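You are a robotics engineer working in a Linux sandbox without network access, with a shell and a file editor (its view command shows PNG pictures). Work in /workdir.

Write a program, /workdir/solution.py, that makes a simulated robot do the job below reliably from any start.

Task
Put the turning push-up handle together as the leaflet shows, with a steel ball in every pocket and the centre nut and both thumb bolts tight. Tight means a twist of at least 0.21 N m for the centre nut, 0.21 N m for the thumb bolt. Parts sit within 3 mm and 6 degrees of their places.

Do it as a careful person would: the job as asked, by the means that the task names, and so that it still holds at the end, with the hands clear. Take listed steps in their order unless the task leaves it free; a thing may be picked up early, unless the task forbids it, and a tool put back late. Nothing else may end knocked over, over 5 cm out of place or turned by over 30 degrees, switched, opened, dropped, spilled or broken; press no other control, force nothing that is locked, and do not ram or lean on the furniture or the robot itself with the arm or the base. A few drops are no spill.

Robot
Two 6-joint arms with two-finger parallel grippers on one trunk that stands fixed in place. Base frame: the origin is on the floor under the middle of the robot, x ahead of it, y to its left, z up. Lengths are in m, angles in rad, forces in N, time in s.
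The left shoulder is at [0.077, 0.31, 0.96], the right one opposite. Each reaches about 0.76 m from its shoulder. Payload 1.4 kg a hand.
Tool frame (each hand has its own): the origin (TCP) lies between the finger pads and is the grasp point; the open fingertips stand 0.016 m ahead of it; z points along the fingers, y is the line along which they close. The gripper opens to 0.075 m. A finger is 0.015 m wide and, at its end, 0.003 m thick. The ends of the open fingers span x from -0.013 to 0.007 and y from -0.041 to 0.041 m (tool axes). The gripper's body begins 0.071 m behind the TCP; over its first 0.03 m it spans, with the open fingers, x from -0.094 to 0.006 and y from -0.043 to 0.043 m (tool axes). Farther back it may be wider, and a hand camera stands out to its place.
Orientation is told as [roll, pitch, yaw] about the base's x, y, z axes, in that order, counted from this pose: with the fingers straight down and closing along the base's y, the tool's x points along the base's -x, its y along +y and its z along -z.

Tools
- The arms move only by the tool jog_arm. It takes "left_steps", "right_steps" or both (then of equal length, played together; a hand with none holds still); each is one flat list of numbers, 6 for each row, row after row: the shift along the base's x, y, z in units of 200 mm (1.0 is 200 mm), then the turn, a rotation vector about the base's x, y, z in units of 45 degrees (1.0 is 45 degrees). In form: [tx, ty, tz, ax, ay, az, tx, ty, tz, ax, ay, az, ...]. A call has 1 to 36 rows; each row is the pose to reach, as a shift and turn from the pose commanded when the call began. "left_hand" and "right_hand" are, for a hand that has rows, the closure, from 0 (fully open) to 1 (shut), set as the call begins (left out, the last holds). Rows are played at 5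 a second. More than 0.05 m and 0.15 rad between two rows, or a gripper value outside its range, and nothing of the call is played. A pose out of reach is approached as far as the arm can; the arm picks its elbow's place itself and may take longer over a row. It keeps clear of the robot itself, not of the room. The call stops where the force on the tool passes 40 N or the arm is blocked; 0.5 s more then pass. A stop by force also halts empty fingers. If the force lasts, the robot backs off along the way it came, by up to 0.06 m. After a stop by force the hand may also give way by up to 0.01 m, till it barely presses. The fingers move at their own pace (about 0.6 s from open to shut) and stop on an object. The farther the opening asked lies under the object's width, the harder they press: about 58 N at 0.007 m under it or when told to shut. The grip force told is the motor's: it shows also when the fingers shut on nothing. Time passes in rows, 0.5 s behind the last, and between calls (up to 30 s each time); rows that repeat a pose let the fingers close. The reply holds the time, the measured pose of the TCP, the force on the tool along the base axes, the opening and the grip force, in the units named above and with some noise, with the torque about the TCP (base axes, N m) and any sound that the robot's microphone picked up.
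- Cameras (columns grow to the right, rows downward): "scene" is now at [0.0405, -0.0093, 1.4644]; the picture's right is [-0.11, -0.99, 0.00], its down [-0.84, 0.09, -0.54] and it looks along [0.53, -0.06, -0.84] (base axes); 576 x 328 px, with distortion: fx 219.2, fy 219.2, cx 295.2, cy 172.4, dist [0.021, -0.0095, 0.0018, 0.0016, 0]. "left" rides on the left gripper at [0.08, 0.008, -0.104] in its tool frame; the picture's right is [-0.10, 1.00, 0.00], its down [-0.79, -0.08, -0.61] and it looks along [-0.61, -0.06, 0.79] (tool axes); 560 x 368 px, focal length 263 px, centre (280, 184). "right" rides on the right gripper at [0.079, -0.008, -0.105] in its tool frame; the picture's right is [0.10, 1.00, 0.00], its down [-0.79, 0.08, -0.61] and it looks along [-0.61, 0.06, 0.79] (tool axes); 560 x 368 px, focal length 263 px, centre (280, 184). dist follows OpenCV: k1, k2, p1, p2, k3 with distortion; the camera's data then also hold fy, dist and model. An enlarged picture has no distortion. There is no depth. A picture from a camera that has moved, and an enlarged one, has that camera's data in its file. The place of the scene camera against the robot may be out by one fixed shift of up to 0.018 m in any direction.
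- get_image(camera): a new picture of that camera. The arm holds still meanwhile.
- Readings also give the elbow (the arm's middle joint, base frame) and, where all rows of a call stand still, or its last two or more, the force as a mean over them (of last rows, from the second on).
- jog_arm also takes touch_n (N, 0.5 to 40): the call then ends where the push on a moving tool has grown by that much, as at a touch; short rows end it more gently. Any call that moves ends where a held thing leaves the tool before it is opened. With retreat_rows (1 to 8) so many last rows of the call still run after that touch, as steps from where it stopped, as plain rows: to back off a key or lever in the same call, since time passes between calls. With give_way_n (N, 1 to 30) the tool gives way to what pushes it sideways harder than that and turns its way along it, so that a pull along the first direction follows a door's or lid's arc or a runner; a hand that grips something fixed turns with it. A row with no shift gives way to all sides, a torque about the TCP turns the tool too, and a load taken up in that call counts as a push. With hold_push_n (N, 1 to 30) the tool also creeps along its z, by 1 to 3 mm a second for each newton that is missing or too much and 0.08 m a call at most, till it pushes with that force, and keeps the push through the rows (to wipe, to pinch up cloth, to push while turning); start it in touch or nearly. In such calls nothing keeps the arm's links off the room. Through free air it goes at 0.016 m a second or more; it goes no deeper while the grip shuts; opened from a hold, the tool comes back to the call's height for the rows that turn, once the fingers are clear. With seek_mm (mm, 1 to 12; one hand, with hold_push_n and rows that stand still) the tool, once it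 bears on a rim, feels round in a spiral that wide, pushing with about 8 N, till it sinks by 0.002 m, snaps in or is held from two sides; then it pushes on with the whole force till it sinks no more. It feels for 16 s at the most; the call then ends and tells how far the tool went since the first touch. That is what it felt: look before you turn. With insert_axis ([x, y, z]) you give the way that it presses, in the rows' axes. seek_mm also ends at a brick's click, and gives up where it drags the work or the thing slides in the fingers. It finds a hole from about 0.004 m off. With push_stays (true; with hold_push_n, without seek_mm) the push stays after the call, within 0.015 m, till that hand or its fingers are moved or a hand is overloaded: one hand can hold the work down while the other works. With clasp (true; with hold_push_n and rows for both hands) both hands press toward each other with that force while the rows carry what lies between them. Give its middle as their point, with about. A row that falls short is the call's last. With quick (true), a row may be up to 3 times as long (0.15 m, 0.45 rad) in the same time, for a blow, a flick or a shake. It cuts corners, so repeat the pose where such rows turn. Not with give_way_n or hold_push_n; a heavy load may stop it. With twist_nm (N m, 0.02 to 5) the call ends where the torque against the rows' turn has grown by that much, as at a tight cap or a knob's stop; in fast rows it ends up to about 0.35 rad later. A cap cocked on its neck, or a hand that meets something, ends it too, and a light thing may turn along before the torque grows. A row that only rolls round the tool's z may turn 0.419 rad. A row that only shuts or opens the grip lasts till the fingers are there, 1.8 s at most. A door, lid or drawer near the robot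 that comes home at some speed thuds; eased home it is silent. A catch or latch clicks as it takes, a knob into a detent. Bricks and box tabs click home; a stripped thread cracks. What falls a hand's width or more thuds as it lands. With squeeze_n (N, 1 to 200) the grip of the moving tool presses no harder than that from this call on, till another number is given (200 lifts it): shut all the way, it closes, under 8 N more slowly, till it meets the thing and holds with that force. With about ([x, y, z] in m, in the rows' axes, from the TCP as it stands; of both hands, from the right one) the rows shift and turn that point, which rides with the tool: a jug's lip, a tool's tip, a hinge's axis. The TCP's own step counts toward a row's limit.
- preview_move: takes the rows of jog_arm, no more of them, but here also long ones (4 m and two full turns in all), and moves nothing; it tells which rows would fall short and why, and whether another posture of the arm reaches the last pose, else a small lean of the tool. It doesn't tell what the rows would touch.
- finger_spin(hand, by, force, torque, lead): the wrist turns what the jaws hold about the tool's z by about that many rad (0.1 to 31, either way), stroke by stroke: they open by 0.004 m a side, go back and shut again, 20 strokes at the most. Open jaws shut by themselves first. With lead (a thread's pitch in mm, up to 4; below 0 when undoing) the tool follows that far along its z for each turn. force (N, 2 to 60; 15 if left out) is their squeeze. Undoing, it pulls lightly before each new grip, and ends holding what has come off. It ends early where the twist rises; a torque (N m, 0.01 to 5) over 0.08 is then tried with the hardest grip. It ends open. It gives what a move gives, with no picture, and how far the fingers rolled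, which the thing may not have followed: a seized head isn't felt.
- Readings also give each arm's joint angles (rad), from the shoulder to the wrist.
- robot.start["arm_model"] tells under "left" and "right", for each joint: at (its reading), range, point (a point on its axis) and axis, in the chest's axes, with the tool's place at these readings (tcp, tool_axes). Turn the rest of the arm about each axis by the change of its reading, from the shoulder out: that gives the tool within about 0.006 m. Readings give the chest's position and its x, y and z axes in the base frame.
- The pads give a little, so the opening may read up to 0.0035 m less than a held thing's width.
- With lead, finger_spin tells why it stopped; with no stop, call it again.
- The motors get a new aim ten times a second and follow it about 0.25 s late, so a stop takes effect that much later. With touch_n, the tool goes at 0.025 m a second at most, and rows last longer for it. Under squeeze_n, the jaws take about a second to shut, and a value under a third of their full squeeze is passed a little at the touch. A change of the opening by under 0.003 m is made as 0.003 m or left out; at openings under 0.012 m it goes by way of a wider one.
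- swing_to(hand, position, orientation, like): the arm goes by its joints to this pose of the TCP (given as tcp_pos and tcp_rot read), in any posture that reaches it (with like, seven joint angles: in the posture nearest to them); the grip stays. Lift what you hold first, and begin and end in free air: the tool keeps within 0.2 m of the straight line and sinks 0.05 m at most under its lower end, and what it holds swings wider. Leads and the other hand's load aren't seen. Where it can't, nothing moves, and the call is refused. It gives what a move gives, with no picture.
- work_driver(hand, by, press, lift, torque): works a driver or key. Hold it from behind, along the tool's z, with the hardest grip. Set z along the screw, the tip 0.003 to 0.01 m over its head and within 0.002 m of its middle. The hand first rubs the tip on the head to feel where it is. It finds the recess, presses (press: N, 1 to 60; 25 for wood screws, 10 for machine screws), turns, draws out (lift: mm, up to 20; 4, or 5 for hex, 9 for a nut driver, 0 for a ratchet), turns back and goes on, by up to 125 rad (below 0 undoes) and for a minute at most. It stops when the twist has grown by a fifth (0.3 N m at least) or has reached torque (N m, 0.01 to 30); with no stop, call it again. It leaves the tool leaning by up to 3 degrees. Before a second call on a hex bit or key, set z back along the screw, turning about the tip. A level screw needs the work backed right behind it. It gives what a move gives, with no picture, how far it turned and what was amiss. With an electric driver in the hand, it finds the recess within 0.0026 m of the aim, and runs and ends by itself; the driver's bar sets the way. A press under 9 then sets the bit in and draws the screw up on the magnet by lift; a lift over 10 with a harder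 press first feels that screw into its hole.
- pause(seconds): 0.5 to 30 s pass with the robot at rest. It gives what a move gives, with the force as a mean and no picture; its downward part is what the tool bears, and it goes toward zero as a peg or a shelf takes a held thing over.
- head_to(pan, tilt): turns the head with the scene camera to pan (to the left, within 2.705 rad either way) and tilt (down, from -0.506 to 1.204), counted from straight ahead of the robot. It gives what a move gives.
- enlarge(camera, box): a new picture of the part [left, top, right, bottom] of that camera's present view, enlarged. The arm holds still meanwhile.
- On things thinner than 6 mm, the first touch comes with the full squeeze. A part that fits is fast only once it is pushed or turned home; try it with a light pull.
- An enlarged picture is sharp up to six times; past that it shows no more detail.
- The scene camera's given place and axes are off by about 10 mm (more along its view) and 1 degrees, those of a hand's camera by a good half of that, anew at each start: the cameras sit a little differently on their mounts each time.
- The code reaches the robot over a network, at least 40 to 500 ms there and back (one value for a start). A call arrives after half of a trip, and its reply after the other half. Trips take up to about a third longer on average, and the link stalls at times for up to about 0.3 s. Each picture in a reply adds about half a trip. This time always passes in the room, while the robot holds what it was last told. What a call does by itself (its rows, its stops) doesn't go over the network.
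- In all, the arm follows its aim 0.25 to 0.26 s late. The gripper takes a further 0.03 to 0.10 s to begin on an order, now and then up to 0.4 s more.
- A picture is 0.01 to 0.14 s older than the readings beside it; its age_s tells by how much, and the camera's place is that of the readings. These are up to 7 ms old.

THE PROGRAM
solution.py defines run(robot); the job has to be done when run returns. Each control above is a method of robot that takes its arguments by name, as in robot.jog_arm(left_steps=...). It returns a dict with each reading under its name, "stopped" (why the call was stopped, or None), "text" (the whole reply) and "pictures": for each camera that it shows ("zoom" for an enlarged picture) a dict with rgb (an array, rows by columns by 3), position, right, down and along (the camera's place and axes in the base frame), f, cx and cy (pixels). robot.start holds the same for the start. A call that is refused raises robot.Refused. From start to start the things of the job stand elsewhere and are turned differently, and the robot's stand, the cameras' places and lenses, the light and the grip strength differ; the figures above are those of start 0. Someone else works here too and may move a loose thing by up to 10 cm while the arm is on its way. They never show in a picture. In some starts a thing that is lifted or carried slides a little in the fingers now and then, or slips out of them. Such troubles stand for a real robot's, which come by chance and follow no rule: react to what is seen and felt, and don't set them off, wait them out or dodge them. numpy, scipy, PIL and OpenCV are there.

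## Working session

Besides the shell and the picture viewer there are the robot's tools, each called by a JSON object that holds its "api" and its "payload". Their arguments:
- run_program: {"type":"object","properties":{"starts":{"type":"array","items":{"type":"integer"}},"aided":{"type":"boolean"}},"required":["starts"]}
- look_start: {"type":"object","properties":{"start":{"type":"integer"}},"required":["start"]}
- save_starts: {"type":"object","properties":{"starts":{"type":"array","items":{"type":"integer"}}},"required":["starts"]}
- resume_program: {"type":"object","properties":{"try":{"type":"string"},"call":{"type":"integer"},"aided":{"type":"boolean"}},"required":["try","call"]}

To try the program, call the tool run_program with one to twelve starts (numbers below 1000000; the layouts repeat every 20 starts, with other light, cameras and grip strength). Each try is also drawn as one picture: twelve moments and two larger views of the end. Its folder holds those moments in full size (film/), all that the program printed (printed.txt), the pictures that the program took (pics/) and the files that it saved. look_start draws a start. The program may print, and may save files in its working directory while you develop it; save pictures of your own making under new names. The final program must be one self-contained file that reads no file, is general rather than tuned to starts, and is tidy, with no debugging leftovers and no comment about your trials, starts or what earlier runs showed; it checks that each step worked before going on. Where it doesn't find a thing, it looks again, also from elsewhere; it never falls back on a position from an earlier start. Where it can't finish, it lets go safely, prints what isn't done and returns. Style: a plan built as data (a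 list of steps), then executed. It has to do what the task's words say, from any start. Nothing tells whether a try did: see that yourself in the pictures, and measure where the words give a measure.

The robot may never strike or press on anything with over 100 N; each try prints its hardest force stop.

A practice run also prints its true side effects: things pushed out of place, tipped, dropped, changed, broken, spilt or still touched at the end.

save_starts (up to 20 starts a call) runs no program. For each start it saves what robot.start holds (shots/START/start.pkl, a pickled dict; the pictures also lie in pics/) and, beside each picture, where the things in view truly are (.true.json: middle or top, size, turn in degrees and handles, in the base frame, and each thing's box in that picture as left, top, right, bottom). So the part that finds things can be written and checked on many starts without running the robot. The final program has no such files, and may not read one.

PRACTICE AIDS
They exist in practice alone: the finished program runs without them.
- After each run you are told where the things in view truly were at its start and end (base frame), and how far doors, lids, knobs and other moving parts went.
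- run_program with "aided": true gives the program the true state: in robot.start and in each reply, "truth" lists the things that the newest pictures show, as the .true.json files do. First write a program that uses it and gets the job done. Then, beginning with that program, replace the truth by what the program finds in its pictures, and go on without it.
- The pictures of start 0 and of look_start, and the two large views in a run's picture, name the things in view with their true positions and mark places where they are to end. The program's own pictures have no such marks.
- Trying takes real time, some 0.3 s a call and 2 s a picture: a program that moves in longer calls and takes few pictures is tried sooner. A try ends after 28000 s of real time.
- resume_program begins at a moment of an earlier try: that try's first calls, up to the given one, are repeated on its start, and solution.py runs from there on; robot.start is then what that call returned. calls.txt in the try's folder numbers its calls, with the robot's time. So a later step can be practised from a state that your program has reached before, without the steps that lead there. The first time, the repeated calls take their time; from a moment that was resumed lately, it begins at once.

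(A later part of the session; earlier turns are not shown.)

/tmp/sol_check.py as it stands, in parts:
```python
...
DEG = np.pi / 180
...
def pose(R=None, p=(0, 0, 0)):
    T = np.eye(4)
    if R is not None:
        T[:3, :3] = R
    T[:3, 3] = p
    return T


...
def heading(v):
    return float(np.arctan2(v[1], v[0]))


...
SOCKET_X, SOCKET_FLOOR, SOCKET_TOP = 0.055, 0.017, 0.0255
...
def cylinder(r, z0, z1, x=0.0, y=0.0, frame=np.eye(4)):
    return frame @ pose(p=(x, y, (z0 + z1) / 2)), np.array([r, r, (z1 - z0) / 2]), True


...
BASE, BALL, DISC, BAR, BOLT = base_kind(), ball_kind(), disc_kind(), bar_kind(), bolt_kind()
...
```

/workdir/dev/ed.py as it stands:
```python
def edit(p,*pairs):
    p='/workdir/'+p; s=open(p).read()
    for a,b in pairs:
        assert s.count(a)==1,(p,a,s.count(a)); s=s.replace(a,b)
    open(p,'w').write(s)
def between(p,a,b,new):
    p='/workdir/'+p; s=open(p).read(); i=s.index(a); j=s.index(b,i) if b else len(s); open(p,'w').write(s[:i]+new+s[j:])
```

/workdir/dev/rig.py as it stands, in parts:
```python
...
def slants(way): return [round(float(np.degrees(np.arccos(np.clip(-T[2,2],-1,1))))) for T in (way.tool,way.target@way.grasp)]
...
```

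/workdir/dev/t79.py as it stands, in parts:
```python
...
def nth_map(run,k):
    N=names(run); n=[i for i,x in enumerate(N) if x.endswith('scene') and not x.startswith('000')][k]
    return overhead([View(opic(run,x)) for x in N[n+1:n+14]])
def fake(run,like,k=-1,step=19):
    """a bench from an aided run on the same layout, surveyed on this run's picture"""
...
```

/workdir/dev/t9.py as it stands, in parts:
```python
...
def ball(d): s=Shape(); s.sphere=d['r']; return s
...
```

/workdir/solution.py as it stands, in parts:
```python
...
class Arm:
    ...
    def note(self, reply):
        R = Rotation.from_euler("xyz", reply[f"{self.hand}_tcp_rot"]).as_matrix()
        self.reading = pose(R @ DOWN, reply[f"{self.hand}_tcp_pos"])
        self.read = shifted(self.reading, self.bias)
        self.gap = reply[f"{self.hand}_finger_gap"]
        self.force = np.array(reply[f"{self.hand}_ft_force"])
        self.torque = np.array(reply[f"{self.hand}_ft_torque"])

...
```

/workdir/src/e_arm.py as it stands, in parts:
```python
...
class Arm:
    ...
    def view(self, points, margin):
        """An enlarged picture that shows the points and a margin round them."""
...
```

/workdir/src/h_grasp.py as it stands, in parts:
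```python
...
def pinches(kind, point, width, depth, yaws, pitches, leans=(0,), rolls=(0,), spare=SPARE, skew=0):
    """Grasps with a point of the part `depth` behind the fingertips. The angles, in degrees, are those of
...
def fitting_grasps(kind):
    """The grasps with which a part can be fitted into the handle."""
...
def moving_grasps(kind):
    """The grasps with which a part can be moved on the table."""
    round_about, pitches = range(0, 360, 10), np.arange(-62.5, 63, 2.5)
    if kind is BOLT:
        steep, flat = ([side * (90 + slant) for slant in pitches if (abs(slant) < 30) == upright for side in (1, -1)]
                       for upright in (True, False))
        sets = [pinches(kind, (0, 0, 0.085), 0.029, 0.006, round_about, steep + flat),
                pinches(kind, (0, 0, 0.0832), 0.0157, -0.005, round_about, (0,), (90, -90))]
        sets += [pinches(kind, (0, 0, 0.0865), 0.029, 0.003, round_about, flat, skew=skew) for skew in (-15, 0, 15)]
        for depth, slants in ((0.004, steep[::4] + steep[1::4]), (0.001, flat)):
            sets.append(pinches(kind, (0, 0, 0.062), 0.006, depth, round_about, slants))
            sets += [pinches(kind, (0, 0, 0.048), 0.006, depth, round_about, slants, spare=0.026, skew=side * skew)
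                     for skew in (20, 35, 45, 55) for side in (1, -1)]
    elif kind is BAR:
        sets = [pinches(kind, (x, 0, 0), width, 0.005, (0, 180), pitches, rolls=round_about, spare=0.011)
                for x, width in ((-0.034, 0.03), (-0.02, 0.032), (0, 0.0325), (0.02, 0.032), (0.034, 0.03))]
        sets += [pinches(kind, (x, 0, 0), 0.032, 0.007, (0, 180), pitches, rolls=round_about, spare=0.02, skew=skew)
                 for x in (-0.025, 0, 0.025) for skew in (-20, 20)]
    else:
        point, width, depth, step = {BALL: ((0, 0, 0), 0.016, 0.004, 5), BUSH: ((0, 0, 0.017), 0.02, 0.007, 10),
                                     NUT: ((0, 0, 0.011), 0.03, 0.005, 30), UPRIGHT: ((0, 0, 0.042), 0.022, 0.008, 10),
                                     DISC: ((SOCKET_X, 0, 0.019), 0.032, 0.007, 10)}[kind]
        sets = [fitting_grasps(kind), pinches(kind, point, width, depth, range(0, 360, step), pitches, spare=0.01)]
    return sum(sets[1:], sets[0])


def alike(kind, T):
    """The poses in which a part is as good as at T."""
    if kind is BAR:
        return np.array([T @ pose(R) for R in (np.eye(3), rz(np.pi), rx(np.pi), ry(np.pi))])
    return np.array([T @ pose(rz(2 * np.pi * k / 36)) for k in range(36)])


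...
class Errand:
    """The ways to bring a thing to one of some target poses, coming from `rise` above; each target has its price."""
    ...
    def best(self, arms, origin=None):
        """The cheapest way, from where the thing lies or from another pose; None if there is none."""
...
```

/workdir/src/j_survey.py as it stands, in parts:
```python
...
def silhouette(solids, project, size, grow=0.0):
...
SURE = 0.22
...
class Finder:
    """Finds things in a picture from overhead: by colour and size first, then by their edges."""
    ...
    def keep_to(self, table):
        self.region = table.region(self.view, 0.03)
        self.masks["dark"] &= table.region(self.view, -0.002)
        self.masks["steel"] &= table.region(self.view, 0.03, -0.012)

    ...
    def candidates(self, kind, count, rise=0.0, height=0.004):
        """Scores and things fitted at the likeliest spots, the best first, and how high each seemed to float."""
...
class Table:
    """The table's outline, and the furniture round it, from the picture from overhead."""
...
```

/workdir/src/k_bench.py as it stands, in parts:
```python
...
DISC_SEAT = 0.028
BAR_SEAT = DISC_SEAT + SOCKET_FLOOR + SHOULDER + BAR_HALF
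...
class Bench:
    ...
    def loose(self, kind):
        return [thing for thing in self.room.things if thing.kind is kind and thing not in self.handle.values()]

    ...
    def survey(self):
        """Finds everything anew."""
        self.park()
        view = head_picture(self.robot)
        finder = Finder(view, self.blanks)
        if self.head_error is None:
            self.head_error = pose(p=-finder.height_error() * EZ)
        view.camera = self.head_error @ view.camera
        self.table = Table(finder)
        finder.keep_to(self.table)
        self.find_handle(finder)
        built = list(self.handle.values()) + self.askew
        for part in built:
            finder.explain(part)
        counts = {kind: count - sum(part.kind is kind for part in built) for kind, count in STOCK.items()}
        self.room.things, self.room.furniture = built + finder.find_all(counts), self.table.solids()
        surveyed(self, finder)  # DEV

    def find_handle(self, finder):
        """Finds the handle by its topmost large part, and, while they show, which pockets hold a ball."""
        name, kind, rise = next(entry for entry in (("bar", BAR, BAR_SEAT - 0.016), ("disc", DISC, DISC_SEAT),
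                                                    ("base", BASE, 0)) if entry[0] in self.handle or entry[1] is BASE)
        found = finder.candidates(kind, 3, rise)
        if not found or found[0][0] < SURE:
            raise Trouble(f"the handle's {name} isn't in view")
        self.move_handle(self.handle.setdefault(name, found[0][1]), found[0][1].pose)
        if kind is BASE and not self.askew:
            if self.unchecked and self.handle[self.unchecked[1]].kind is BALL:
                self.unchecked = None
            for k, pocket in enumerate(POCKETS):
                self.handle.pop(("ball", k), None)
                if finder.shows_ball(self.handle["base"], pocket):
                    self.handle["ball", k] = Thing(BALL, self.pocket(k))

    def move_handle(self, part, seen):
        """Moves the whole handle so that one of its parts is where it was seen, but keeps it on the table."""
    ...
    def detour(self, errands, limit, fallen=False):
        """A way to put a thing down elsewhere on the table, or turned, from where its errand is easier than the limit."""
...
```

```bash
cd /workdir && python - <<'E'
exec(open('/workdir/dev/ed.py').read())
edit('src/k_bench.py',
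("""        self.table = Table(finder)
        finder.keep_to(self.table)
        self.find_handle(finder)
""","""        self.table = Table(finder)
        on_top = "bar" in self.handle and self.find_bar(finder)
        finder.keep_to(self.table)
        if not on_top:
            self.find_handle(finder)
"""),
("""    def find_handle(self, finder):
        \"\"\"Finds the handle by its topmost large part, and, while they show, which pockets hold a ball.\"\"\"
        name, kind, rise = next(entry for entry in (("bar", BAR, BAR_SEAT - 0.016), ("disc", DISC, DISC_SEAT),
                                                    ("base", BASE, 0)) if entry[0] in self.handle or entry[1] is BASE)
""","""    def find_bar(self, finder):
        \"\"\"Finds the handle by its bar, which stands so high that it may show against the leaflet; tells whether it did.\"\"\"
        bar = self.handle["bar"]
        finder.region = silhouette([cylinder(0.13, 0, 0.001, frame=pose(p=bar.middle))], finder.view.pixels, finder.view.size)
        found = [thing for score, thing, _ in finder.candidates(BAR, 3, BAR_SEAT - 0.016) if score > 1.5 * SURE]
        if found:
            self.move_handle(bar, found[0].pose)
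        return bool(found)

    def find_handle(self, finder):
        \"\"\"Finds the handle by its disc or else its base, and, while they show, which pockets hold a ball.\"\"\"
        name, kind, rise = ("disc", DISC, DISC_SEAT) if "disc" in self.handle else ("base", BASE, 0)
"""))
edit('src/h_grasp.py',
("""            sets += [pinches(kind, (0, 0, 0.048), 0.006, depth, round_about, slants, spare=0.026, skew=side * skew)
                     for skew in (20, 35, 45, 55) for side in (1, -1)]
""","""            sets += [pinches(kind, (0, 0, 0.048), 0.006, depth, round_about, slants, spare=0.026, skew=side * skew)
                     for skew in (20, 35, 45, 55) for side in (1, -1)]
        sets += [pinches(kind, (0, 0, along), 0.006, -0.0005, round_about, flat, spare=0.022, skew=side * skew)
                 for along, skew in ((0.034, 45), (0.022, 55)) for side in (1, -1)]
"""))
E
cat > dev/t81.py <<'E'
exec(open('/workdir/dev/t79.py').read().split("if __name__")[0])
for run,like in (('063_start406','060_start306'),('063_start413','060_start313')):
    b=fake(run,like); f=Finder(nth_map(run,-1)); f.view.camera=b.head_error@f.view.camera
    print(run,'disc',[(round(s,2),t.middle,round(heading(t.pose[:3,0])/DEG)) for s,t,_ in f.candidates(DISC,3,DISC_SEAT)][:2])
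    b.find_bar(f); print(' bar',[(round(s,2),t.middle,round(heading(t.axis)/DEG)) for s,t,_ in f.candidates(BAR,3,BAR_SEAT-.016)])
    b.survey(); th=b.loose(BOLT)[0]; t0=time.time()
    bar=b.handle['bar']; T=bar.pose@pose(p=(-SOCKET_X,0,-.022))
    e=Errand(b.room,th,fitting_grasps(BOLT),alike(BOLT,T),.05); w=e.best(b.arms); d=b.detour([e],w.cost if w else np.inf)
    print(' bolt',th.middle,'direct',w and round(w.cost,2),'detour',d and (round(d.cost,2),d.arm.hand,slants(d),round(d.skew/DEG),d.grasp[:3,3]),round(time.time()-t0),'s')
E
python dev/t81.py; grep -n "^def cylinder" -A4 src/b_shapes.py
```

```text
063_start406 disc [(0.5, array([ 0.473, -0.076,  0.778]), 29), (0.13, array([ 0.468, -0.038,  0.778]), 167)]
 bar [(0.71, array([ 0.474, -0.078,  0.848]), 29), (0.31, array([ 0.491, -0.069,  0.848]), 29), (0.28, array([ 0.447, -0.092,  0.848]), 28)]
 bolt [ 0.742 -0.5    0.749] direct None detour None 3 s
063_start413 disc [(0.53, array([0.525, 0.051, 0.778]), 164), (0.12, array([0.527, 0.015, 0.778]), 23)]
 bar [(0.41, array([0.529, 0.051, 0.848]), 167), (0.22, array([0.505, 0.056, 0.848]), 170), (0.15, array([0.414, 0.029, 0.848]), 99)]
 bolt [ 0.671 -0.118  0.749] direct None detour (5.22, 'right', [41, 31], 0, array([-0.018, -0.01 ,  0.083])) 2 s
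```

```bash
cd /workdir; ls src snap; wc -l src/*.py solution.py; diff -r snap/final2 src | head -150
```

```text
snap:
01000452
01022910
31022347
31032248
31032930
31034132
31034145
31063940
31114722
31143203
31151848
31161344
31181143
31210943
before_ctx9
final1
final2
solution_058.py
solution_062.py

src:
a_geometry.py
b_shapes.py
c_parts.py
d_fit.py
e_arm.py
f_room.py
g_calibrate.py
h_grasp.py
i_feel.py
j_survey.py
k_bench.py
k_turn.py
l_steps.py
m_plan.py
   166 src/a_geometry.py
   138 src/b_shapes.py
   190 src/c_parts.py
   171 src/d_fit.py
   191 src/e_arm.py
   114 src/f_room.py
   127 src/g_calibrate.py
   221 src/h_grasp.py
    64 src/i_feel.py
   305 src/j_survey.py
   408 src/k_bench.py
   109 src/k_turn.py
   383 src/l_steps.py
    67 src/m_plan.py
  2637 solution.py
  5291 total
diff -r snap/final2/h_grasp.py src/h_grasp.py
71a72,73
>         sets += [pinches(kind, (0, 0, along), 0.006, -0.0005, round_about, flat, spare=0.022, skew=side * skew)
>                  for along, skew in ((0.034, 45), (0.022, 55)) for side in (1, -1)]
diff -r snap/final2/k_bench.py src/k_bench.py
56a57
>         on_top = "bar" in self.handle and self.find_bar(finder)
58c59,60
<         self.find_handle(finder)
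---
>         if not on_top:
>             self.find_handle(finder)
65a68,76
>     def find_bar(self, finder):
>         """Finds the handle by its bar, which stands so high that it may show against the leaflet; tells whether it did."""
>         bar = self.handle["bar"]
>         finder.region = silhouette([cylinder(0.13, 0, 0.001, frame=pose(p=bar.middle))], finder.view.pixels, finder.view.size)
>         found = [thing for score, thing, _ in finder.candidates(BAR, 3, BAR_SEAT - 0.016) if score > 1.5 * SURE]
>         if found:
>             self.move_handle(bar, found[0].pose)
>         return bool(found)
> 
67,69c78,79
<         """Finds the handle by its topmost large part, and, while they show, which pockets hold a ball."""
<         name, kind, rise = next(entry for entry in (("bar", BAR, BAR_SEAT - 0.016), ("disc", DISC, DISC_SEAT),
<                                                     ("base", BASE, 0)) if entry[0] in self.handle or entry[1] is BASE)
---
>         """Finds the handle by its disc or else its base, and, while they show, which pockets hold a ball."""
>         name, kind, rise = ("disc", DISC, DISC_SEAT) if "disc" in self.handle else ("base", BASE, 0)
```

```bash
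cd /workdir; sed -n 1,221p src/h_grasp.py
```

```text
# ---------------------------------------------------------------- choosing grasps

SPARE = 0.014       # by how much the fingers open wider than the thing they take


@dataclass(eq=False)
class Grasps:
    tools: np.ndarray       # the tool's poses in the part's frame
    width: np.ndarray
    opening: np.ndarray
    skew: np.ndarray        # by how much the closing fingers turn the lying part about the vertical

    def __add__(self, other):
        return Grasps(*(np.concatenate(pair) for pair in zip(vars(self).values(), vars(other).values())))

    def taking(self, origin):
        """The tool's poses for a part that lies at `origin`."""
        tools, turns = origin @ self.tools, Rotation.from_rotvec(np.outer(self.skew, EZ)).as_matrix()
        return stack(turns @ tools[:, :3, :3], tools[:, :3, 3] + 0.012 * tools[:, :3, 2], 0.012 * EZ)


def pinch_point(depth):
    """The point between the pads that lies `depth` behind the fingertips."""
    return np.array([0.0005, 0, 0.016 - depth])


def pinches(kind, point, width, depth, yaws, pitches, leans=(0,), rolls=(0,), spare=SPARE, skew=0):
    """Grasps with a point of the part `depth` behind the fingertips. The angles, in degrees, are those of
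    tool_turn and a roll about the part's x."""
    turns = [rx(roll * DEG) @ tool_turn(*np.multiply(angles, DEG))
             for roll, *angles in itertools.product(rolls, yaws, pitches, leans)]
    tools, spheres = stack(np.array(turns), point, pinch_point(depth)), hand_spheres(width + 0.003)
    P = np.einsum("nij,kj->nki", tools[:, :3, :3], spheres[:, :3]) + tools[:, None, :3, 3]
    tools = tools[(distance_to(kind.solids, P) - spheres[:, 3]).min(1) > -0.0005]
    return Grasps(tools, *(np.full(len(tools), value) for value in (width, width + spare, skew * DEG)))


@functools.cache
def fitting_grasps(kind):
    """The grasps with which a part can be fitted into the handle."""
    round_about, pitches = range(0, 360, 15), range(-30, 41, 10)
    if kind is BALL:
        return pinches(kind, (0, 0, 0), 0.016, 0.0045, round_about, pitches, (-15, 0, 15))
    if kind is BUSH:
        return pinches(kind, (0, 0, 0.017), 0.02, 0.009, round_about, pitches)
    if kind is NUT:
        return pinches(kind, (0, 0, 0.011), 0.03, 0.006, range(0, 360, 60), pitches)
    if kind is UPRIGHT:
        return pinches(kind, (0, 0, 0.042), 0.022, 0.011, round_about, pitches)
    if kind is DISC:
        return (pinches(kind, (SOCKET_X, 0, 0.019), 0.032, 0.007, round_about, pitches)
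                + pinches(kind, (-SOCKET_X, 0, 0.019), 0.032, 0.007, round_about, pitches))
    if kind is BAR:
        return pinches(kind, (0, 0, 0), 0.0325, 0.008, (0, 180), pitches, rolls=range(0, 360, 10))
    return pinches(kind, (0, 0, 0.085), 0.029, 0.007, range(0, 360, 10), (-55, -60, -65, -70))


@functools.cache
def moving_grasps(kind):
    """The grasps with which a part can be moved on the table."""
    round_about, pitches = range(0, 360, 10), np.arange(-62.5, 63, 2.5)
    if kind is BOLT:
        steep, flat = ([side * (90 + slant) for slant in pitches if (abs(slant) < 30) == upright for side in (1, -1)]
                       for upright in (True, False))
        sets = [pinches(kind, (0, 0, 0.085), 0.029, 0.006, round_about, steep + flat),
                pinches(kind, (0, 0, 0.0832), 0.0157, -0.005, round_about, (0,), (90, -90))]
        sets += [pinches(kind, (0, 0, 0.0865), 0.029, 0.003, round_about, flat, skew=skew) for skew in (-15, 0, 15)]
        for depth, slants in ((0.004, steep[::4] + steep[1::4]), (0.001, flat)):
            sets.append(pinches(kind, (0, 0, 0.062), 0.006, depth, round_about, slants))
            sets += [pinches(kind, (0, 0, 0.048), 0.006, depth, round_about, slants, spare=0.026, skew=side * skew)
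                     for skew in (20, 35, 45, 55) for side in (1, -1)]
        sets += [pinches(kind, (0, 0, along), 0.006, -0.0005, round_about, flat, spare=0.022, skew=side * skew)
                 for along, skew in ((0.034, 45), (0.022, 55)) for side in (1, -1)]
    elif kind is BAR:
        sets = [pinches(kind, (x, 0, 0), width, 0.005, (0, 180), pitches, rolls=round_about, spare=0.011)
                for x, width in ((-0.034, 0.03), (-0.02, 0.032), (0, 0.0325), (0.02, 0.032), (0.034, 0.03))]
        sets += [pinches(kind, (x, 0, 0), 0.032, 0.007, (0, 180), pitches, rolls=round_about, spare=0.02, skew=skew)
                 for x in (-0.025, 0, 0.025) for skew in (-20, 20)]
    else:
        point, width, depth, step = {BALL: ((0, 0, 0), 0.016, 0.004, 5), BUSH: ((0, 0, 0.017), 0.02, 0.007, 10),
                                     NUT: ((0, 0, 0.011), 0.03, 0.005, 30), UPRIGHT: ((0, 0, 0.042), 0.022, 0.008, 10),
                                     DISC: ((SOCKET_X, 0, 0.019), 0.032, 0.007, 10)}[kind]
        sets = [fitting_grasps(kind), pinches(kind, point, width, depth, range(0, 360, step), pitches, spare=0.01)]
    return sum(sets[1:], sets[0])


def alike(kind, T):
    """The poses in which a part is as good as at T."""
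    if kind is BAR:
        return np.array([T @ pose(R) for R in (np.eye(3), rz(np.pi), rx(np.pi), ry(np.pi))])
    return np.array([T @ pose(rz(2 * np.pi * k / 36)) for k in range(36)])


def levelled(thing):
    """The pose of a lying thing, rolled a little so that some of its grasps close level."""
    if abs(thing.axis[2]) > 0.5:
        return thing.pose
    across = thing.pose[:3, 1]
    roll = np.arctan2(-across[2], np.cross(thing.axis, across)[2])
    return turned(thing.pose, wrap(roll, 10 * DEG) * thing.axis, thing.middle)


def retreat(tools):
    """The direction in which a hand comes to a grasp and leaves it."""
    return unit(EZ - tools[..., :3, 2])


def strain(arm, tools):
    """A cost for postures near the arm's limits or far from upright; infinite beyond the limits."""
    q = arm.joints(tools)
    room = slack(q)
    slant = 0.5 * np.arccos(np.clip(-tools[..., 2, 2], -1, 1)) ** 2 + tools[..., 2, 1] ** 2
    return np.where(room > 0.04, 30 * np.maximum(0.3 - room, 0) ** 2 + 0.05 * q[..., 5] ** 2 + 3 * slant, np.inf)


def crowding(gaps, least=0.0):
    return np.where(gaps > least, np.maximum(1 - gaps / 0.006, 0) ** 2 + 0.3 * np.maximum(1 - gaps / 0.012, 0), np.inf)


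@dataclass(eq=False)
class Way:
    """How an arm takes a thing from where it lies and brings it to a target."""
    cost: float
    arm: Arm
    thing: Thing
    tool: np.ndarray        # where the tool takes it
    grasp: np.ndarray       # the tool's pose in the thing's frame, once it is held
    width: float
    opening: float
    skew: float
    target: np.ndarray

    def fits(self, gap):
        """Whether fingers that have shut to this gap hold the thing."""
        return -min(0.005, 0.58 * self.width) < gap - self.width < 0.005 + 0.02 * abs(self.skew)


class Errand:
    """The ways to bring a thing to one of some target poses, coming from `rise` above; each target has its price."""

    def __init__(self, room, thing, grasps, targets, rise, prices=0.0):
        self.room, self.thing, self.grasps = room, thing, grasps
        self.targets, self.rise, self.prices, self.known = targets, rise, prices, {}

    def placing(self, arm, k):
        """The least cost of putting the thing down with one of the grasps, and its target."""
        if (arm, k) not in self.known:
            tools = self.targets @ self.grasps.tools[k]
            cost = self.prices + np.maximum(strain(arm, tools), strain(arm, all_shifted(tools, self.rise * EZ)))
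            for roll in (-0.16, 0.16) if self.thing.kind is BAR else ():    # its roll is known only once it is held
                cost += 1.5 * np.isinf(strain(arm, self.targets @ pose(rx(roll)) @ self.grasps.tools[k]))
            chosen = np.flatnonzero(np.isfinite(cost))
            gaps = [self.room.clearance(arm, all_shifted(tools[chosen], up * EZ), self.grasps.width[k] + 0.008,
                                        [self.thing]) for up in (0, self.rise / 2)] if len(chosen) else [[]]
            cost[chosen] += crowding(np.min(gaps, 0), -0.002)
            self.known[arm, k] = cost.min(), self.targets[cost.argmin()]
        return self.known[arm, k]

    def picking(self, arm, tools):
        """What it costs to take the thing by each of the grasps, with the tool at these poses."""
        cost = np.maximum(strain(arm, tools), strain(arm, all_shifted(tools, 0.03 * retreat(tools))))
        cost += 2.0 * (self.grasps.skew != 0) + abs(self.grasps.skew)
        for T in self.room.mishaps:
            cost += 3.0 * np.exp(-(((tools - T)[:, :3] / (0.5, 0.5, 0.5, 0.03)) ** 2).sum((1, 2)))
        cost[(tools[:, 2, 2] > -0.3) | (abs(tools[:, 2, 1]) > 0.6)] = np.inf
        for opening in np.unique(self.grasps.opening):
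            chosen = np.flatnonzero(np.isfinite(cost) & (self.grasps.opening == opening))
            T, ignore = tools[chosen], [] if self.grasps.skew[chosen].any() else [self.thing]
            if len(T):
                cost[chosen] += crowding(np.min([
                    self.room.clearance(arm, all_shifted(T, back * retreat(T)), opening, ignore, floor=TABLE_Z - 0.001)
                    for back in (0, 0.012, 0.03)], 0))
        return cost

    def best(self, arms, origin=None):
        """The cheapest way, from where the thing lies or from another pose; None if there is none."""
        grasps, way = self.grasps, None
        tools = grasps.taking(levelled(Thing(self.thing.kind, self.thing.pose if origin is None else origin)))
        for arm in arms:
            costs = self.picking(arm, tools)
            for k in np.argsort(costs)[:120]:
                if costs[k] >= (way.cost if way else np.inf):
                    break
                cost, target = self.placing(arm, k)
                if costs[k] + cost < (way.cost if way else np.inf):
                    way = Way(costs[k] + cost, arm, self.thing, tools[k], grasps.tools[k], grasps.width[k],
                              grasps.opening[k], grasps.skew[k], target)
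        return way


@dataclass(eq=False)
class Stance:
    """How an arm stands over a knob: it turns clockwise through the yaws, at one pitch."""
    cost: float
    arm: Arm
    pitch: float
    yaws: np.ndarray

    def tool(self, yaw, point, depth):
        return stack([tool_turn(yaw, self.pitch)], point, pinch_point(depth))[0]


def best_stance(room, arms, point, depth, gap, ignore, spans, across=None):
    """The cheapest stance over a point for a turn by one of the spans (degrees), or None.
    If there is a direction `across`, the fingers should close across it in the middle of the turn."""
    best, yaws = None, np.arange(180, -180, -10) * DEG
    for arm, pitch in itertools.product(arms, np.array([0, 12, 20, 25, 30, 35, 40]) * DEG):
        tools = stack(np.array([tool_turn(yaw, pitch) for yaw in yaws]), point, pinch_point(depth))
        cost = np.maximum(strain(arm, tools), strain(arm, all_shifted(tools, 0.015 * EZ)))
        chosen = np.flatnonzero(np.isfinite(cost))
        if len(chosen):
            cost[chosen] += crowding(room.clearance(arm, tools[chosen], gap, ignore), -0.002)
        for span in spans:
            steps = span // 10
            total = np.max([np.roll(cost, -k) for k in range(steps + 1)], 0) + 0.5 * (span < max(spans))
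            if across is not None:
                skew = abs(wrap(yaws - span / 2 * DEG - heading(across), np.pi)) / DEG
                total += np.clip((skew - 8) / 15, 0, 1.7) ** 2
            if total.min() < (best.cost if best else np.inf):
                best = Stance(total.min(), arm, pitch, yaws[total.argmin()] - np.linspace(0, span * DEG, span // 7 + 1))
    return best
```

```bash
cd /workdir; sed -n 1,408p src/k_bench.py
```

```text
# ---------------------------------------------------------------- the bench: what is where, taking and putting down

STOCK = {BASE: 1, DISC: 1, TRAY: 1, BLOCK: 1, BAR: 1, REST: 1, NUT: 1, BOLT: 2, BUSH: 1, UPRIGHT: 2, BALL: 6}
SQUEEZE = {BALL: 15, BUSH: 30, DISC: 200, NUT: 25, UPRIGHT: 25, BAR: 40, BOLT: 25}
PARKED = {hand: pose(tool_turn(0.5 * side, 20 * DEG), (0.24, 0.43 * side, 1.05)) for hand, side in SIDE.items()}
AWKWARD = 3.5     # the cost of a way above which a thing is rather put down and taken anew
DISC_SEAT = 0.028
BAR_SEAT = DISC_SEAT + SOCKET_FLOOR + SHOULDER + BAR_HALF
SEATS = {  # the part against which a fitted part is measured, and how far off its place it may seem
    BALL: ("base", 0.005), BUSH: ("base", 0.005), DISC: ("base", 0.007), NUT: ("disc", 0.005),
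    UPRIGHT: ("disc", 0.005), BAR: ("disc", 0.004), BOLT: ("bar", 0.008)}
Knob = collections.namedtuple("Knob", "height depth lead turns")  # where and how deep it is gripped, and its thread
KNOBS = {NUT: Knob(0.011, 0.006, 0.00125, 6), BOLT: Knob(BOLT_LENGTH - 0.004, 0.0045, 0.001, 4)}


class Bench:
    """The arms, the loose things, and the handle as far as it is built."""

    def __init__(self, robot):
        self.robot, self.room, self.table = robot, Room(), None
        self.arms = [Arm(robot, hand) for hand in SIDE]
        self.head_error = None
        self.handle = {}        # the parts that are in place, by the names of their places
        self.unchecked = None   # the arm and place of the part that was last let go there, till it is seen to sit
        self.askew = []         # parts that were seen to sit on the handle, but not in their places
        self.turns = {}         # how far each knob has been turned since it was put in its place
        self.blanks = []        # things that were looked for or reached for in vain

    def loose(self, kind):
        return [thing for thing in self.room.things if thing.kind is kind and thing not in self.handle.values()]

    def pocket(self, k):
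        return pose(p=apply(self.handle["base"].pose, POCKETS[k] + (PLATE_TOP + BALL_RADIUS) * EZ))

    def empty_pockets(self):
        return [k for k in range(len(POCKETS)) if ("ball", k) not in self.handle]

    def is_parked(self, arm):
        return norm((arm.tool - PARKED[arm.hand])[:3, 3]) < 0.04

    def park(self, but=None):
        for arm in self.arms:
            if arm is not but and not self.is_parked(arm):
                self.room.travel(arm, PARKED[arm.hand])

    # ------------------------------------------------------------ looking with the head

    def survey(self):
        """Finds everything anew."""
        self.park()
        view = head_picture(self.robot)
        finder = Finder(view, self.blanks)
        if self.head_error is None:
            self.head_error = pose(p=-finder.height_error() * EZ)
        view.camera = self.head_error @ view.camera
        self.table = Table(finder)
        on_top = "bar" in self.handle and self.find_bar(finder)
        finder.keep_to(self.table)
        if not on_top:
            self.find_handle(finder)
        built = list(self.handle.values()) + self.askew
        for part in built:
            finder.explain(part)
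        counts = {kind: count - sum(part.kind is kind for part in built) for kind, count in STOCK.items()}
        self.room.things, self.room.furniture = built + finder.find_all(counts), self.table.solids()
        surveyed(self, finder)  # DEV

    def find_bar(self, finder):
        """Finds the handle by its bar, which stands so high that it may show against the leaflet; tells whether it did."""
        bar = self.handle["bar"]
        finder.region = silhouette([cylinder(0.13, 0, 0.001, frame=pose(p=bar.middle))], finder.view.pixels, finder.view.size)
        found = [thing for score, thing, _ in finder.candidates(BAR, 3, BAR_SEAT - 0.016) if score > 1.5 * SURE]
        if found:
            self.move_handle(bar, found[0].pose)
        return bool(found)

    def find_handle(self, finder):
        """Finds the handle by its disc or else its base, and, while they show, which pockets hold a ball."""
        name, kind, rise = ("disc", DISC, DISC_SEAT) if "disc" in self.handle else ("base", BASE, 0)
        found = finder.candidates(kind, 3, rise)
        if not found or found[0][0] < SURE:
            raise Trouble(f"the handle's {name} isn't in view")
        self.move_handle(self.handle.setdefault(name, found[0][1]), found[0][1].pose)
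        if kind is BASE and not self.askew:
            if self.unchecked and self.handle[self.unchecked[1]].kind is BALL:
                self.unchecked = None
            for k, pocket in enumerate(POCKETS):
                self.handle.pop(("ball", k), None)
                if finder.shows_ball(self.handle["base"], pocket):
                    self.handle["ball", k] = Thing(BALL, self.pocket(k))

    def move_handle(self, part, seen):
        """Moves the whole handle so that one of its parts is where it was seen, but keeps it on the table."""
        turn = heading(seen[:3, 0]) - heading(part.pose[:3, 0])
        R = rz(wrap(turn, 2 * np.pi / part.kind.fold) if part.kind in (BASE, DISC, BAR) else 0.0)
        change = pose(R, seen[:3, 3] - R @ part.pose[:3, 3])
        afloat = self.handle["base"].pose[2, 3] - TABLE_Z
        change[2, 3] = np.clip(change[2, 3], -0.005 - afloat, 0.005 - afloat)
        for other in list(self.handle.values()) + self.askew:
            other.pose = change @ other.pose

    # ------------------------------------------------------------ looking with the hands

    def look_round(self, kind):
        """Looks down on the table with the hands' cameras for a thing that the head doesn't see."""
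        for across, along in itertools.product((0.25, 0.65, -0.25, -0.65), (-0.45, 0.3)):
            point = apply(self.table.pose, self.table.half * (along, across, 0))
            arm = min(self.arms, key=lambda arm: norm(shoulder(arm.hand) - point))
            point -= max(norm((point - shoulder(arm.hand))[:2]) - 0.45, 0) * unit((point - shoulder(arm.hand)) * (1, 1, 0))
            tools = self.room.vantages(arm, point, 0.17, 0.03)
            if not len(tools):
                continue
            self.park(arm)
            self.room.travel(arm, tools[np.argmin(unit(point - (tools @ arm.mount)[:, :3, 3])[:, 2])])
            finder = Finder(overhead([arm.view(point, 1.0)]), self.blanks)
            finder.keep_to(self.table)
            for thing in self.room.things:
                finder.explain(thing, 0.005)
            self.room.things += finder.find(kind, STOCK[kind] - sum(thing.kind is kind for thing in self.room.things))
            note("  look round", point, [x[:3] for x in finder.log[:4]])  # DEV
            if sum(thing.kind is kind for thing in self.room.things) == STOCK[kind]:
                return

    def see_loose(self, arm, thing, reach):
        """Measures a loose thing. Its offset is put down to the arm, so that its neighbours stay its neighbours."""
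        view = arm.view(apply(thing.pose, skin(thing.kind)), reach + 0.003)
        prior, screens = resting(thing, 0.004, 0.002), self.room.screens(thing)
        found = search(view, thing, reach, prior, screens)
        if thing.kind in (BAR, BOLT):
            found = best_fit([view], thing.kind.shape, found.pose, prior, screens, 45, 0.87, reach)
        note("  loose", thing.kind.name, round(found.quality, 2), found.count, mm(offset(thing.pose, found.pose)))  # DEV
        if found.quality < thing.kind.clear:
            self.blanks.append(Thing(thing.kind, thing.pose))
            raise Trouble(f"the {thing.kind.name} isn't where it was seen")
        miss = thing.middle - Thing(thing.kind, found.pose).middle
        thing.pose = shifted(found.pose, miss)
        arm.nudge(miss)

    def see_load(self, arm):
        """Measures how the thing sits in the fingers."""
        thing = Thing(arm.load.kind, arm.held)
        if not arm.way.fits(arm.gap):
            raise Trouble(f"the {thing.kind.name} isn't in the fingers")
        view = arm.view(apply(thing.pose, skin(thing.kind)), 0.006)
        view.screens.pop()
        thing.pose, tool = arm.held, arm.tool
        axes, roll = tool[:3, :3].T, {BOLT: 0.3, BAR: 0.15}.get(thing.kind, 0.01)
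        prior = play_about(thing, apply(tool, pinch_point(0.007)), axes * [[0.003], [0.0015], [0.003]],
                           np.vstack([axes * [[0.03], [0.07], [0.03]], roll * thing.axis]))
        found = best_fit([view], thing.kind.shape, thing.pose, prior, tries=20 * (thing.kind in (BAR, BOLT)))
        if found.quality < 0.8:
            found = max(found, search(view, thing, 0.008, prior, rise=1.0), key=lambda other: other.quality)
        if found.quality < 0.68 and thing.kind is not BALL:
            wider = best_fit([view], thing.kind.shape, thing.pose, prior / 9, (), 60, 0.75, 0.008)
            found = max(found, wider, key=lambda other: other.quality)
        note("  load", round(found.quality, 2), found.count, mm(offset(thing.pose, found.pose)), arm.gap)  # DEV
        if found.quality < thing.kind.clear:
            raise Trouble(f"the {thing.kind.name} can't be made out in the fingers")
        arm.grip = inv(arm.tool) @ found.pose

    def measure(self, arm, part, points=None, turn=0.02, reach=0.006, turns=(0.0,), rise=0.25):
        """Fits a part of the handle near where it should be."""
        points = apply(part.pose, skin(part.kind)) if points is None else points
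        view, screens = arm.view(points, reach + 0.002), self.room.screens(part)
        found = search(view, part, reach, belief(0.003, (0.005, 0.005, turn)), screens, turns, rise)
        note("  part", part.kind.name, round(found.quality, 2), found.count, mm(offset(part.pose, found.pose)))  # DEV
        return found

    def measure_knob(self, arm, knob, reach=0.006):
        """Fits the nut or a bolt's head, whose turn and height aren't well known."""
        points = apply(knob.pose, KNOBS[knob.kind].height * EZ) + 0.016 * np.r_[np.eye(3), -np.eye(3)]
        return self.measure(arm, knob, points, 0.5, reach, (0, 0.35, 0.7), 1.0)

    def see_handle(self, arm, part):
        """Measures where the handle is, by one of its parts."""
        found = self.measure_knob(arm, part) if part.kind in KNOBS else self.measure(arm, part)
        if found.quality < part.kind.clear + 0.25:
            wider = (self.measure_knob(arm, part, 0.016) if part.kind in KNOBS
                     else self.measure(arm, part, None, 0.05, 0.016, (0, -0.1, 0.1, -0.2, 0.2)))
            found = max(found, wider, key=lambda other: other.quality)
        if found.quality > part.kind.clear:
            self.move_handle(part, found.pose)
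            return found
        raise Trouble(f"the handle's {part.kind.name} isn't where it was")

    def confirm(self):
        """Looks whether the part that was last let go sits in its place, from elsewhere too if it doesn't seem to."""
        arm, name = self.unchecked
        part = self.handle[name]
        support, tolerance = SEATS[part.kind]
        for attempt in range(3):
            if attempt or self.is_parked(arm):
                self.look_aslant(arm, part.middle)
            self.see_handle(arm, self.handle[support])
            found = self.measure_knob(arm, part) if part.kind in KNOBS else self.measure(arm, part)
            miss = norm((found.pose - part.pose)[:3, 3])
            note("  CHECK", name, round(found.quality, 2), mm(miss))  # DEV
            if found.quality > part.kind.clear and miss < tolerance:
                self.unchecked = None
                return
        self.unchecked = None
        del self.handle[name]
        if found.quality > part.kind.clear + 0.15 and part.kind is not BALL:
            part.pose = found.pose
            self.askew.append(part)
        raise Trouble(f"the {part.kind.name} doesn't sit in its place")

    def look_aslant(self, arm, point):
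        """Goes to where the hand's camera sees a point from some side."""
        tools = self.room.vantages(arm, point, 0.07)
        if len(tools):
            steep = -unit(point - (tools @ arm.mount)[:, :3, 3])[:, 2]
            self.park(arm)
            self.room.travel(arm, tools[np.argmin(abs(steep - 0.7) + self.room.chance.uniform(0, 0.2, len(tools)))])

    # ------------------------------------------------------------ taking and putting down

    def fetch(self, kind, targets, rise, prices=0.0):
        """Takes a loose part in a way that can bring it to one of the targets; returns the arm that holds it."""
        if not self.loose(kind):
            self.look_round(kind)
        if not self.loose(kind):
            self.blanks.clear()
            raise Trouble(f"no {kind.name} was found")
        limit = AWKWARD
        for _ in range(5):
            errands = [Errand(self.room, thing, fitting_grasps(kind), targets, rise, prices) for thing in self.loose(kind)]
            way = min(filter(None, (errand.best(self.arms) for errand in errands)), default=None,
                      key=lambda way: way.cost + 0.3 * self.is_parked(way.arm))
            detour = None if way and way.cost < limit else self.detour(errands, way.cost if way else np.inf)
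            if not way and not detour and kind in (BUSH, UPRIGHT):
                detour = self.detour([self.errand_to(self.resting_places(thing, 60), thing) for thing in self.loose(kind)
                                      if thing.axis[2] < 0.5], np.inf, fallen=True)
            if not way and not detour:
                break
            if detour:
                limit = 2 * AWKWARD if self.move(detour) else limit
            elif self.take(way):
                return way.arm
        self.blanks += [Thing(kind, thing.pose) for thing in self.loose(kind)]
        raise Trouble(f"the {kind.name} can't be taken so as to fit it")

    def errand_to(self, places, thing, prices=0.0):
        """The errand of moving a thing to one of some places on the table."""
        turns = [alike(BAR, T) if thing.kind is BAR else T[None] for T in places]
        prices = np.repeat(np.broadcast_to(prices, len(places)), len(turns[0]))
        return Errand(self.room, thing, moving_grasps(thing.kind), np.concatenate(turns), 0.03, prices)

    def detour(self, errands, limit, fallen=False):
        """A way to put a thing down elsewhere on the table, or turned, from where its errand is easier than the limit."""
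        for errand in errands:
            options = [(errand.best(self.arms, T), T) for T in self.resting_places(errand.thing, 90, fallen)]
            options = sorted(((onward.cost, T) for onward, T in options if onward and onward.cost < limit - 1),
                             key=lambda option: option[0])[:40]
            if options:
                costs, places = zip(*options)
                way = self.errand_to(places, errand.thing, costs).best(self.arms)
                if way and way.cost < limit + 1.5:
                    return way
        return None

    def resting_places(self, thing, count, fallen=False):
        """Free poses on the table, within easy reach, in which a thing would rest."""
        spots = self.table.free_spots(0.03 + thing.kind.radius / 2)
        reach = np.min([np.linalg.norm((spots - shoulder(hand))[:, :2], axis=1) for hand in SIDE], 0)
        spots, poses, chance = spots[(reach > 0.2) & (reach < 0.52)], SIGNS[thing.kind][1][fallen][1], self.room.chance
        solids, places = self.room.solids([thing]), []
        for _ in range(40 * count):
            T = pose(rz(chance.uniform(0, 2 * np.pi))) @ poses[chance.integers(len(poses))]
            T = shifted(T, (chance.choice(spots) - Thing(thing.kind, T).middle) * (1, 1, 0))
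            if distance_to(solids, apply(T, skin(thing.kind))).min() > 0.018:
                places.append(T)
            if len(places) == count:
                break
        return places

    def move(self, way):
        """Moves a thing on the table; tells whether it lay as the way has it."""
        if not self.take(way):
            return False
        self.put_down(way.arm, way.target, inv(way.grasp))
        self.room.mishaps.pop()
        return True

    def take(self, way):
        """Takes a thing up, unless it turns out to lie otherwise than the way has it.
        The grasp counts as a mishap till the thing has come to its target."""
        arm, thing = way.arm, way.thing
        note(" take", thing.kind.name, thing.middle, arm.hand, "cost", round(way.cost, 2), slants(way), mm([way.width, way.opening]), round(way.skew / DEG))  # DEV
        self.park(arm)
        self.room.mishaps.append(way.tool)
        on_handle = thing in self.askew
        self.askew = [part for part in self.askew if part is not thing]
        try:
            if not self.reach_for(way):
                self.room.mishaps.pop()
                return False
            arm.open_to(0, 5, squeeze_n=SQUEEZE[thing.kind])
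            arm.grip = inv(arm.tool) @ turned(thing.pose, way.skew * EZ, apply(arm.tool, 0.012 * EZ))
        finally:
            arm.assume(arm.errors)
        if not way.fits(arm.gap):
            arm.open_to(max(way.opening, arm.gap + 0.01), 3)
            raise Trouble(f"the fingers missed the {thing.kind.name}")
        arm.load, arm.way, arm.origin, thing.pose = thing, way, None if on_handle else arm.held, None
        gripped = arm.gap
        arm.back_off(0.05 if on_handle else 0.018)
        arm.back_off(0.025, retreat(arm.tool))
        if not way.fits(arm.gap) or arm.gap < gripped - 0.0012 and not way.skew:
            raise Trouble(f"the {thing.kind.name} slipped in the fingers")
        return True

    def reach_for(self, way):
        """Brings the open fingers round a thing, looking at it twice on the way, unless it has rolled."""
        arm, thing, tool, back = way.arm, way.thing, way.tool, retreat(way.tool)
        distances = np.array([0.03, 0.045, 0.06, 0.08])
        hovers = np.array([shifted(tool, distance * back) for distance in distances])
        free = np.minimum(self.room.clearance(arm, hovers, way.opening), 0.02) - 0.01 * distances
        first = distances[np.argmax(np.where(slack(arm.joints(hovers)) > 0.04, free, -1))]
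        arm.open_to(way.opening)
        self.room.travel(arm, shifted(tool, first * back))
        for distance, reach in ((first, 0.018), (0.015, 0.005)):
            if distance < first:
                arm.line(shifted(tool, distance * back))
            before = Thing(thing.kind, thing.pose)
            self.see_loose(arm, thing, reach)
            turn = offset(before.pose, thing.pose)[3:]
            if thing.kind is BAR and distance == first and abs(wrap(turn @ thing.axis, np.pi)) > 13 * DEG:
                return False
            turn = turn if thing.kind in (NUT, DISC) else swing(before.axis, thing.axis)
            tool = turned(tool, turn, thing.middle)
            unpitched = turned(tool, -(turn @ tool[:3, 1]) * tool[:3, 1], apply(tool, 0.012 * EZ))
            tool = max(tool, unpitched, key=lambda T: min(slack(arm.joints(T)), 0.1))
            if norm((arm.tool - shifted(tool, distance * back))[:2, 3]) > 0.005:
                arm.line(shifted(tool, distance * back))
        arm.come_to(tool, back)
        return True

    def tool_for(self, arm, place):
        """The tool's pose that has the load at a place, turned about the vertical as its way was planned."""
        tool = place @ inv(arm.grip)
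        if arm.load.kind is BAR:
            return tool
        return turned(tool, offset(tool, arm.way.target @ arm.way.grasp)[5] * EZ, place[:3, 3])

    def let_go(self, arm, place, name=None, wider=0.012, back=None):
        """Opens the fingers on a thing that now rests at a place, which has a name if it is one in the handle."""
        arm.open_to(arm.gap + wider, 4)
        thing, arm.load = arm.load, None
        thing.pose = place
        if name:
            self.handle[name], self.turns[name], self.unchecked = thing, 0.0, (arm, name)
            self.room.mishaps.pop()
        arm.back_off(0.04, retreat(arm.tool) if back is None else back)

    def put_down(self, arm, place, grip):
        """Sets the load down on the table; it sits in the fingers about as `grip` has it."""
        kind, tool = arm.load.kind, place @ inv(grip)
        self.room.travel(arm, shifted(tool, 0.025 * EZ))
        try:
            self.see_load(arm)
        except Trouble:
            if not arm.way.fits(arm.gap):
                raise
        held, resting_thing = Thing(kind, tool @ arm.grip), Thing(kind, place)
        tool = shifted(turned(tool, swing(held.axis, resting_thing.axis), held.middle), resting_thing.middle - held.middle)
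        arm.come_to(shifted(tool, 0.003 * EZ))
        arm.press(tool, 1.0, arm.tool[:3, 3])
        self.let_go(arm, tool @ arm.grip)

    def put_back(self, arm):
        """Sets the load down where it came from, or else wherever there is room, at the worst in any way up."""
        with contextlib.suppress(Trouble):
            arm.back_off(0.035)
        kind, places = arm.load.kind, self.resting_places(arm.load, 150)
        turns = self.room.chance.choice(LOOKING_TURNS, 150)
        anyhow = [pose(R, Thing(kind, T).middle) @ arm.grip for R, T in zip(turns, places)]
        anyhow = [shifted(T, (TABLE_Z - apply(T, skin(kind))[:, 2].min()) * EZ) for T in anyhow]
        if kind is BOLT:
            places = [T @ pose(rz(k * np.pi / 3)) for T in places for k in range(6)]
        elif kind is BAR:
            places = [T for place in places[:50] for T in alike(BAR, place)[:2]]
            places = [T @ pose(rx(k * np.pi / 10)) for T in places for k in range(20)]
        choices = [(T, -3.0) for T in [arm.origin] if T is not None]
        choices += [(T, 0.0) for T in places] + [(T, 10.0) for T in anyhow]
        places, costs = map(np.array, zip(*choices))
        tools = places @ inv(arm.grip)
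        costs += np.maximum(strain(arm, tools), strain(arm, all_shifted(tools, 0.025 * EZ)))
        free = np.flatnonzero(np.isfinite(costs))
        costs[free] += crowding(self.room.clearance(arm, tools[free], arm.gap + 0.012, floor=TABLE_Z - 0.003), -0.002)
        self.put_down(arm, places[costs.argmin()], arm.grip)

    def make_safe(self):
        """Puts back what a hand holds and takes the hands away."""
        for arm in self.arms:
            if self.is_parked(arm) and not arm.load:
                continue
            arm.relax()
            if arm.load and arm.way.fits(arm.gap):
                self.put_back(arm)
                continue
            if arm.load:
                self.room.things.remove(arm.load)
                arm.load = None
            arm.open_to(arm.gap + 0.01, 3)
            with contextlib.suppress(Trouble):
                arm.back_off(0.03, retreat(arm.tool))
        self.park()
```

```bash
cd /workdir; cp snap/final2/h_grasp.py src/h_grasp.py; python dev/build.py /workdir/solution.py | tail -5; cp solution.py snap/solution_064.py; cp -r src snap/final3; python -c "
import ast,sys
s=open('/workdir/solution.py').read(); ast.parse(s); print(len(s.splitlines()), 'DEV' in s, 'note(' in s, 'open(' in s)
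import importlib.util
sp=importlib.util.spec_from_file_location('s','/workdir/solution.py'); m=importlib.util.module_from_spec(sp); sys.modules['s']=m; sp.loader.exec_module(m); print(m.run)
"; diff snap/solution_062.py solution.py; timeout 200 python dev/t81.py 2>&1 | tail -12
```

```text
unused local aside in see_uprights
unused globals []
unused methods []
unread attributes []
2648 lines; over 125: 1
2647 False True False
<function run at 0x7f2351f2c400>
1754a1755
>         on_top = "bar" in self.handle and self.find_bar(finder)
1756c1757,1758
<         self.find_handle(finder)
---
>         if not on_top:
>             self.find_handle(finder)
1762a1765,1773
>     def find_bar(self, finder):
>         """Finds the handle by its bar, which stands so high that it may show against the leaflet; tells whether it did."""
>         bar = self.handle["bar"]
>         finder.region = silhouette([cylinder(0.13, 0, 0.001, frame=pose(p=bar.middle))], finder.view.pixels, finder.view.size)
>         found = [thing for score, thing, _ in finder.candidates(BAR, 3, BAR_SEAT - 0.016) if score > 1.5 * SURE]
>         if found:
>             self.move_handle(bar, found[0].pose)
>         return bool(found)
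> 
1764,1766c1775,1776
<         """Finds the handle by its topmost large part, and, while they show, which pockets hold a ball."""
<         name, kind, rise = next(entry for entry in (("bar", BAR, BAR_SEAT - 0.016), ("disc", DISC, DISC_SEAT),
<                                                     ("base", BASE, 0)) if entry[0] in self.handle or entry[1] is BASE)
---
>         """Finds the handle by its disc or else its base, and, while they show, which pockets hold a ball."""
>         name, kind, rise = ("disc", DISC, DISC_SEAT) if "disc" in self.handle else ("base", BASE, 0)
063_start406 disc [(0.5, array([ 0.473, -0.076,  0.778]), 29), (0.13, array([ 0.468, -0.038,  0.778]), 167)]
 bar [(0.71, array([ 0.474, -0.078,  0.848]), 29), (0.31, array([ 0.491, -0.069,  0.848]), 29), (0.28, array([ 0.447, -0.092,  0.848]), 28)]
 bolt [ 0.742 -0.5    0.749] direct None detour None 3 s
063_start413 disc [(0.53, array([0.525, 0.051, 0.778]), 164), (0.12, array([0.527, 0.015, 0.778]), 23)]
 bar [(0.41, array([0.529, 0.051, 0.848]), 167), (0.22, array([0.505, 0.056, 0.848]), 170), (0.15, array([0.414, 0.029, 0.848]), 99)]
 bolt [ 0.671 -0.118  0.749] direct None detour (5.22, 'right', [41, 31], 0, array([-0.018, -0.01 ,  0.083])) 1 s
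```

```bash
cd /workdir; grep -n "note(" solution.py; awk 'length>125{print FILENAME": "FNR}' solution.py
```

```text
699:        self.note(robot.start)
704:    def note(self, reply):
772:            self.note(reply)
solution.py: 1768
```

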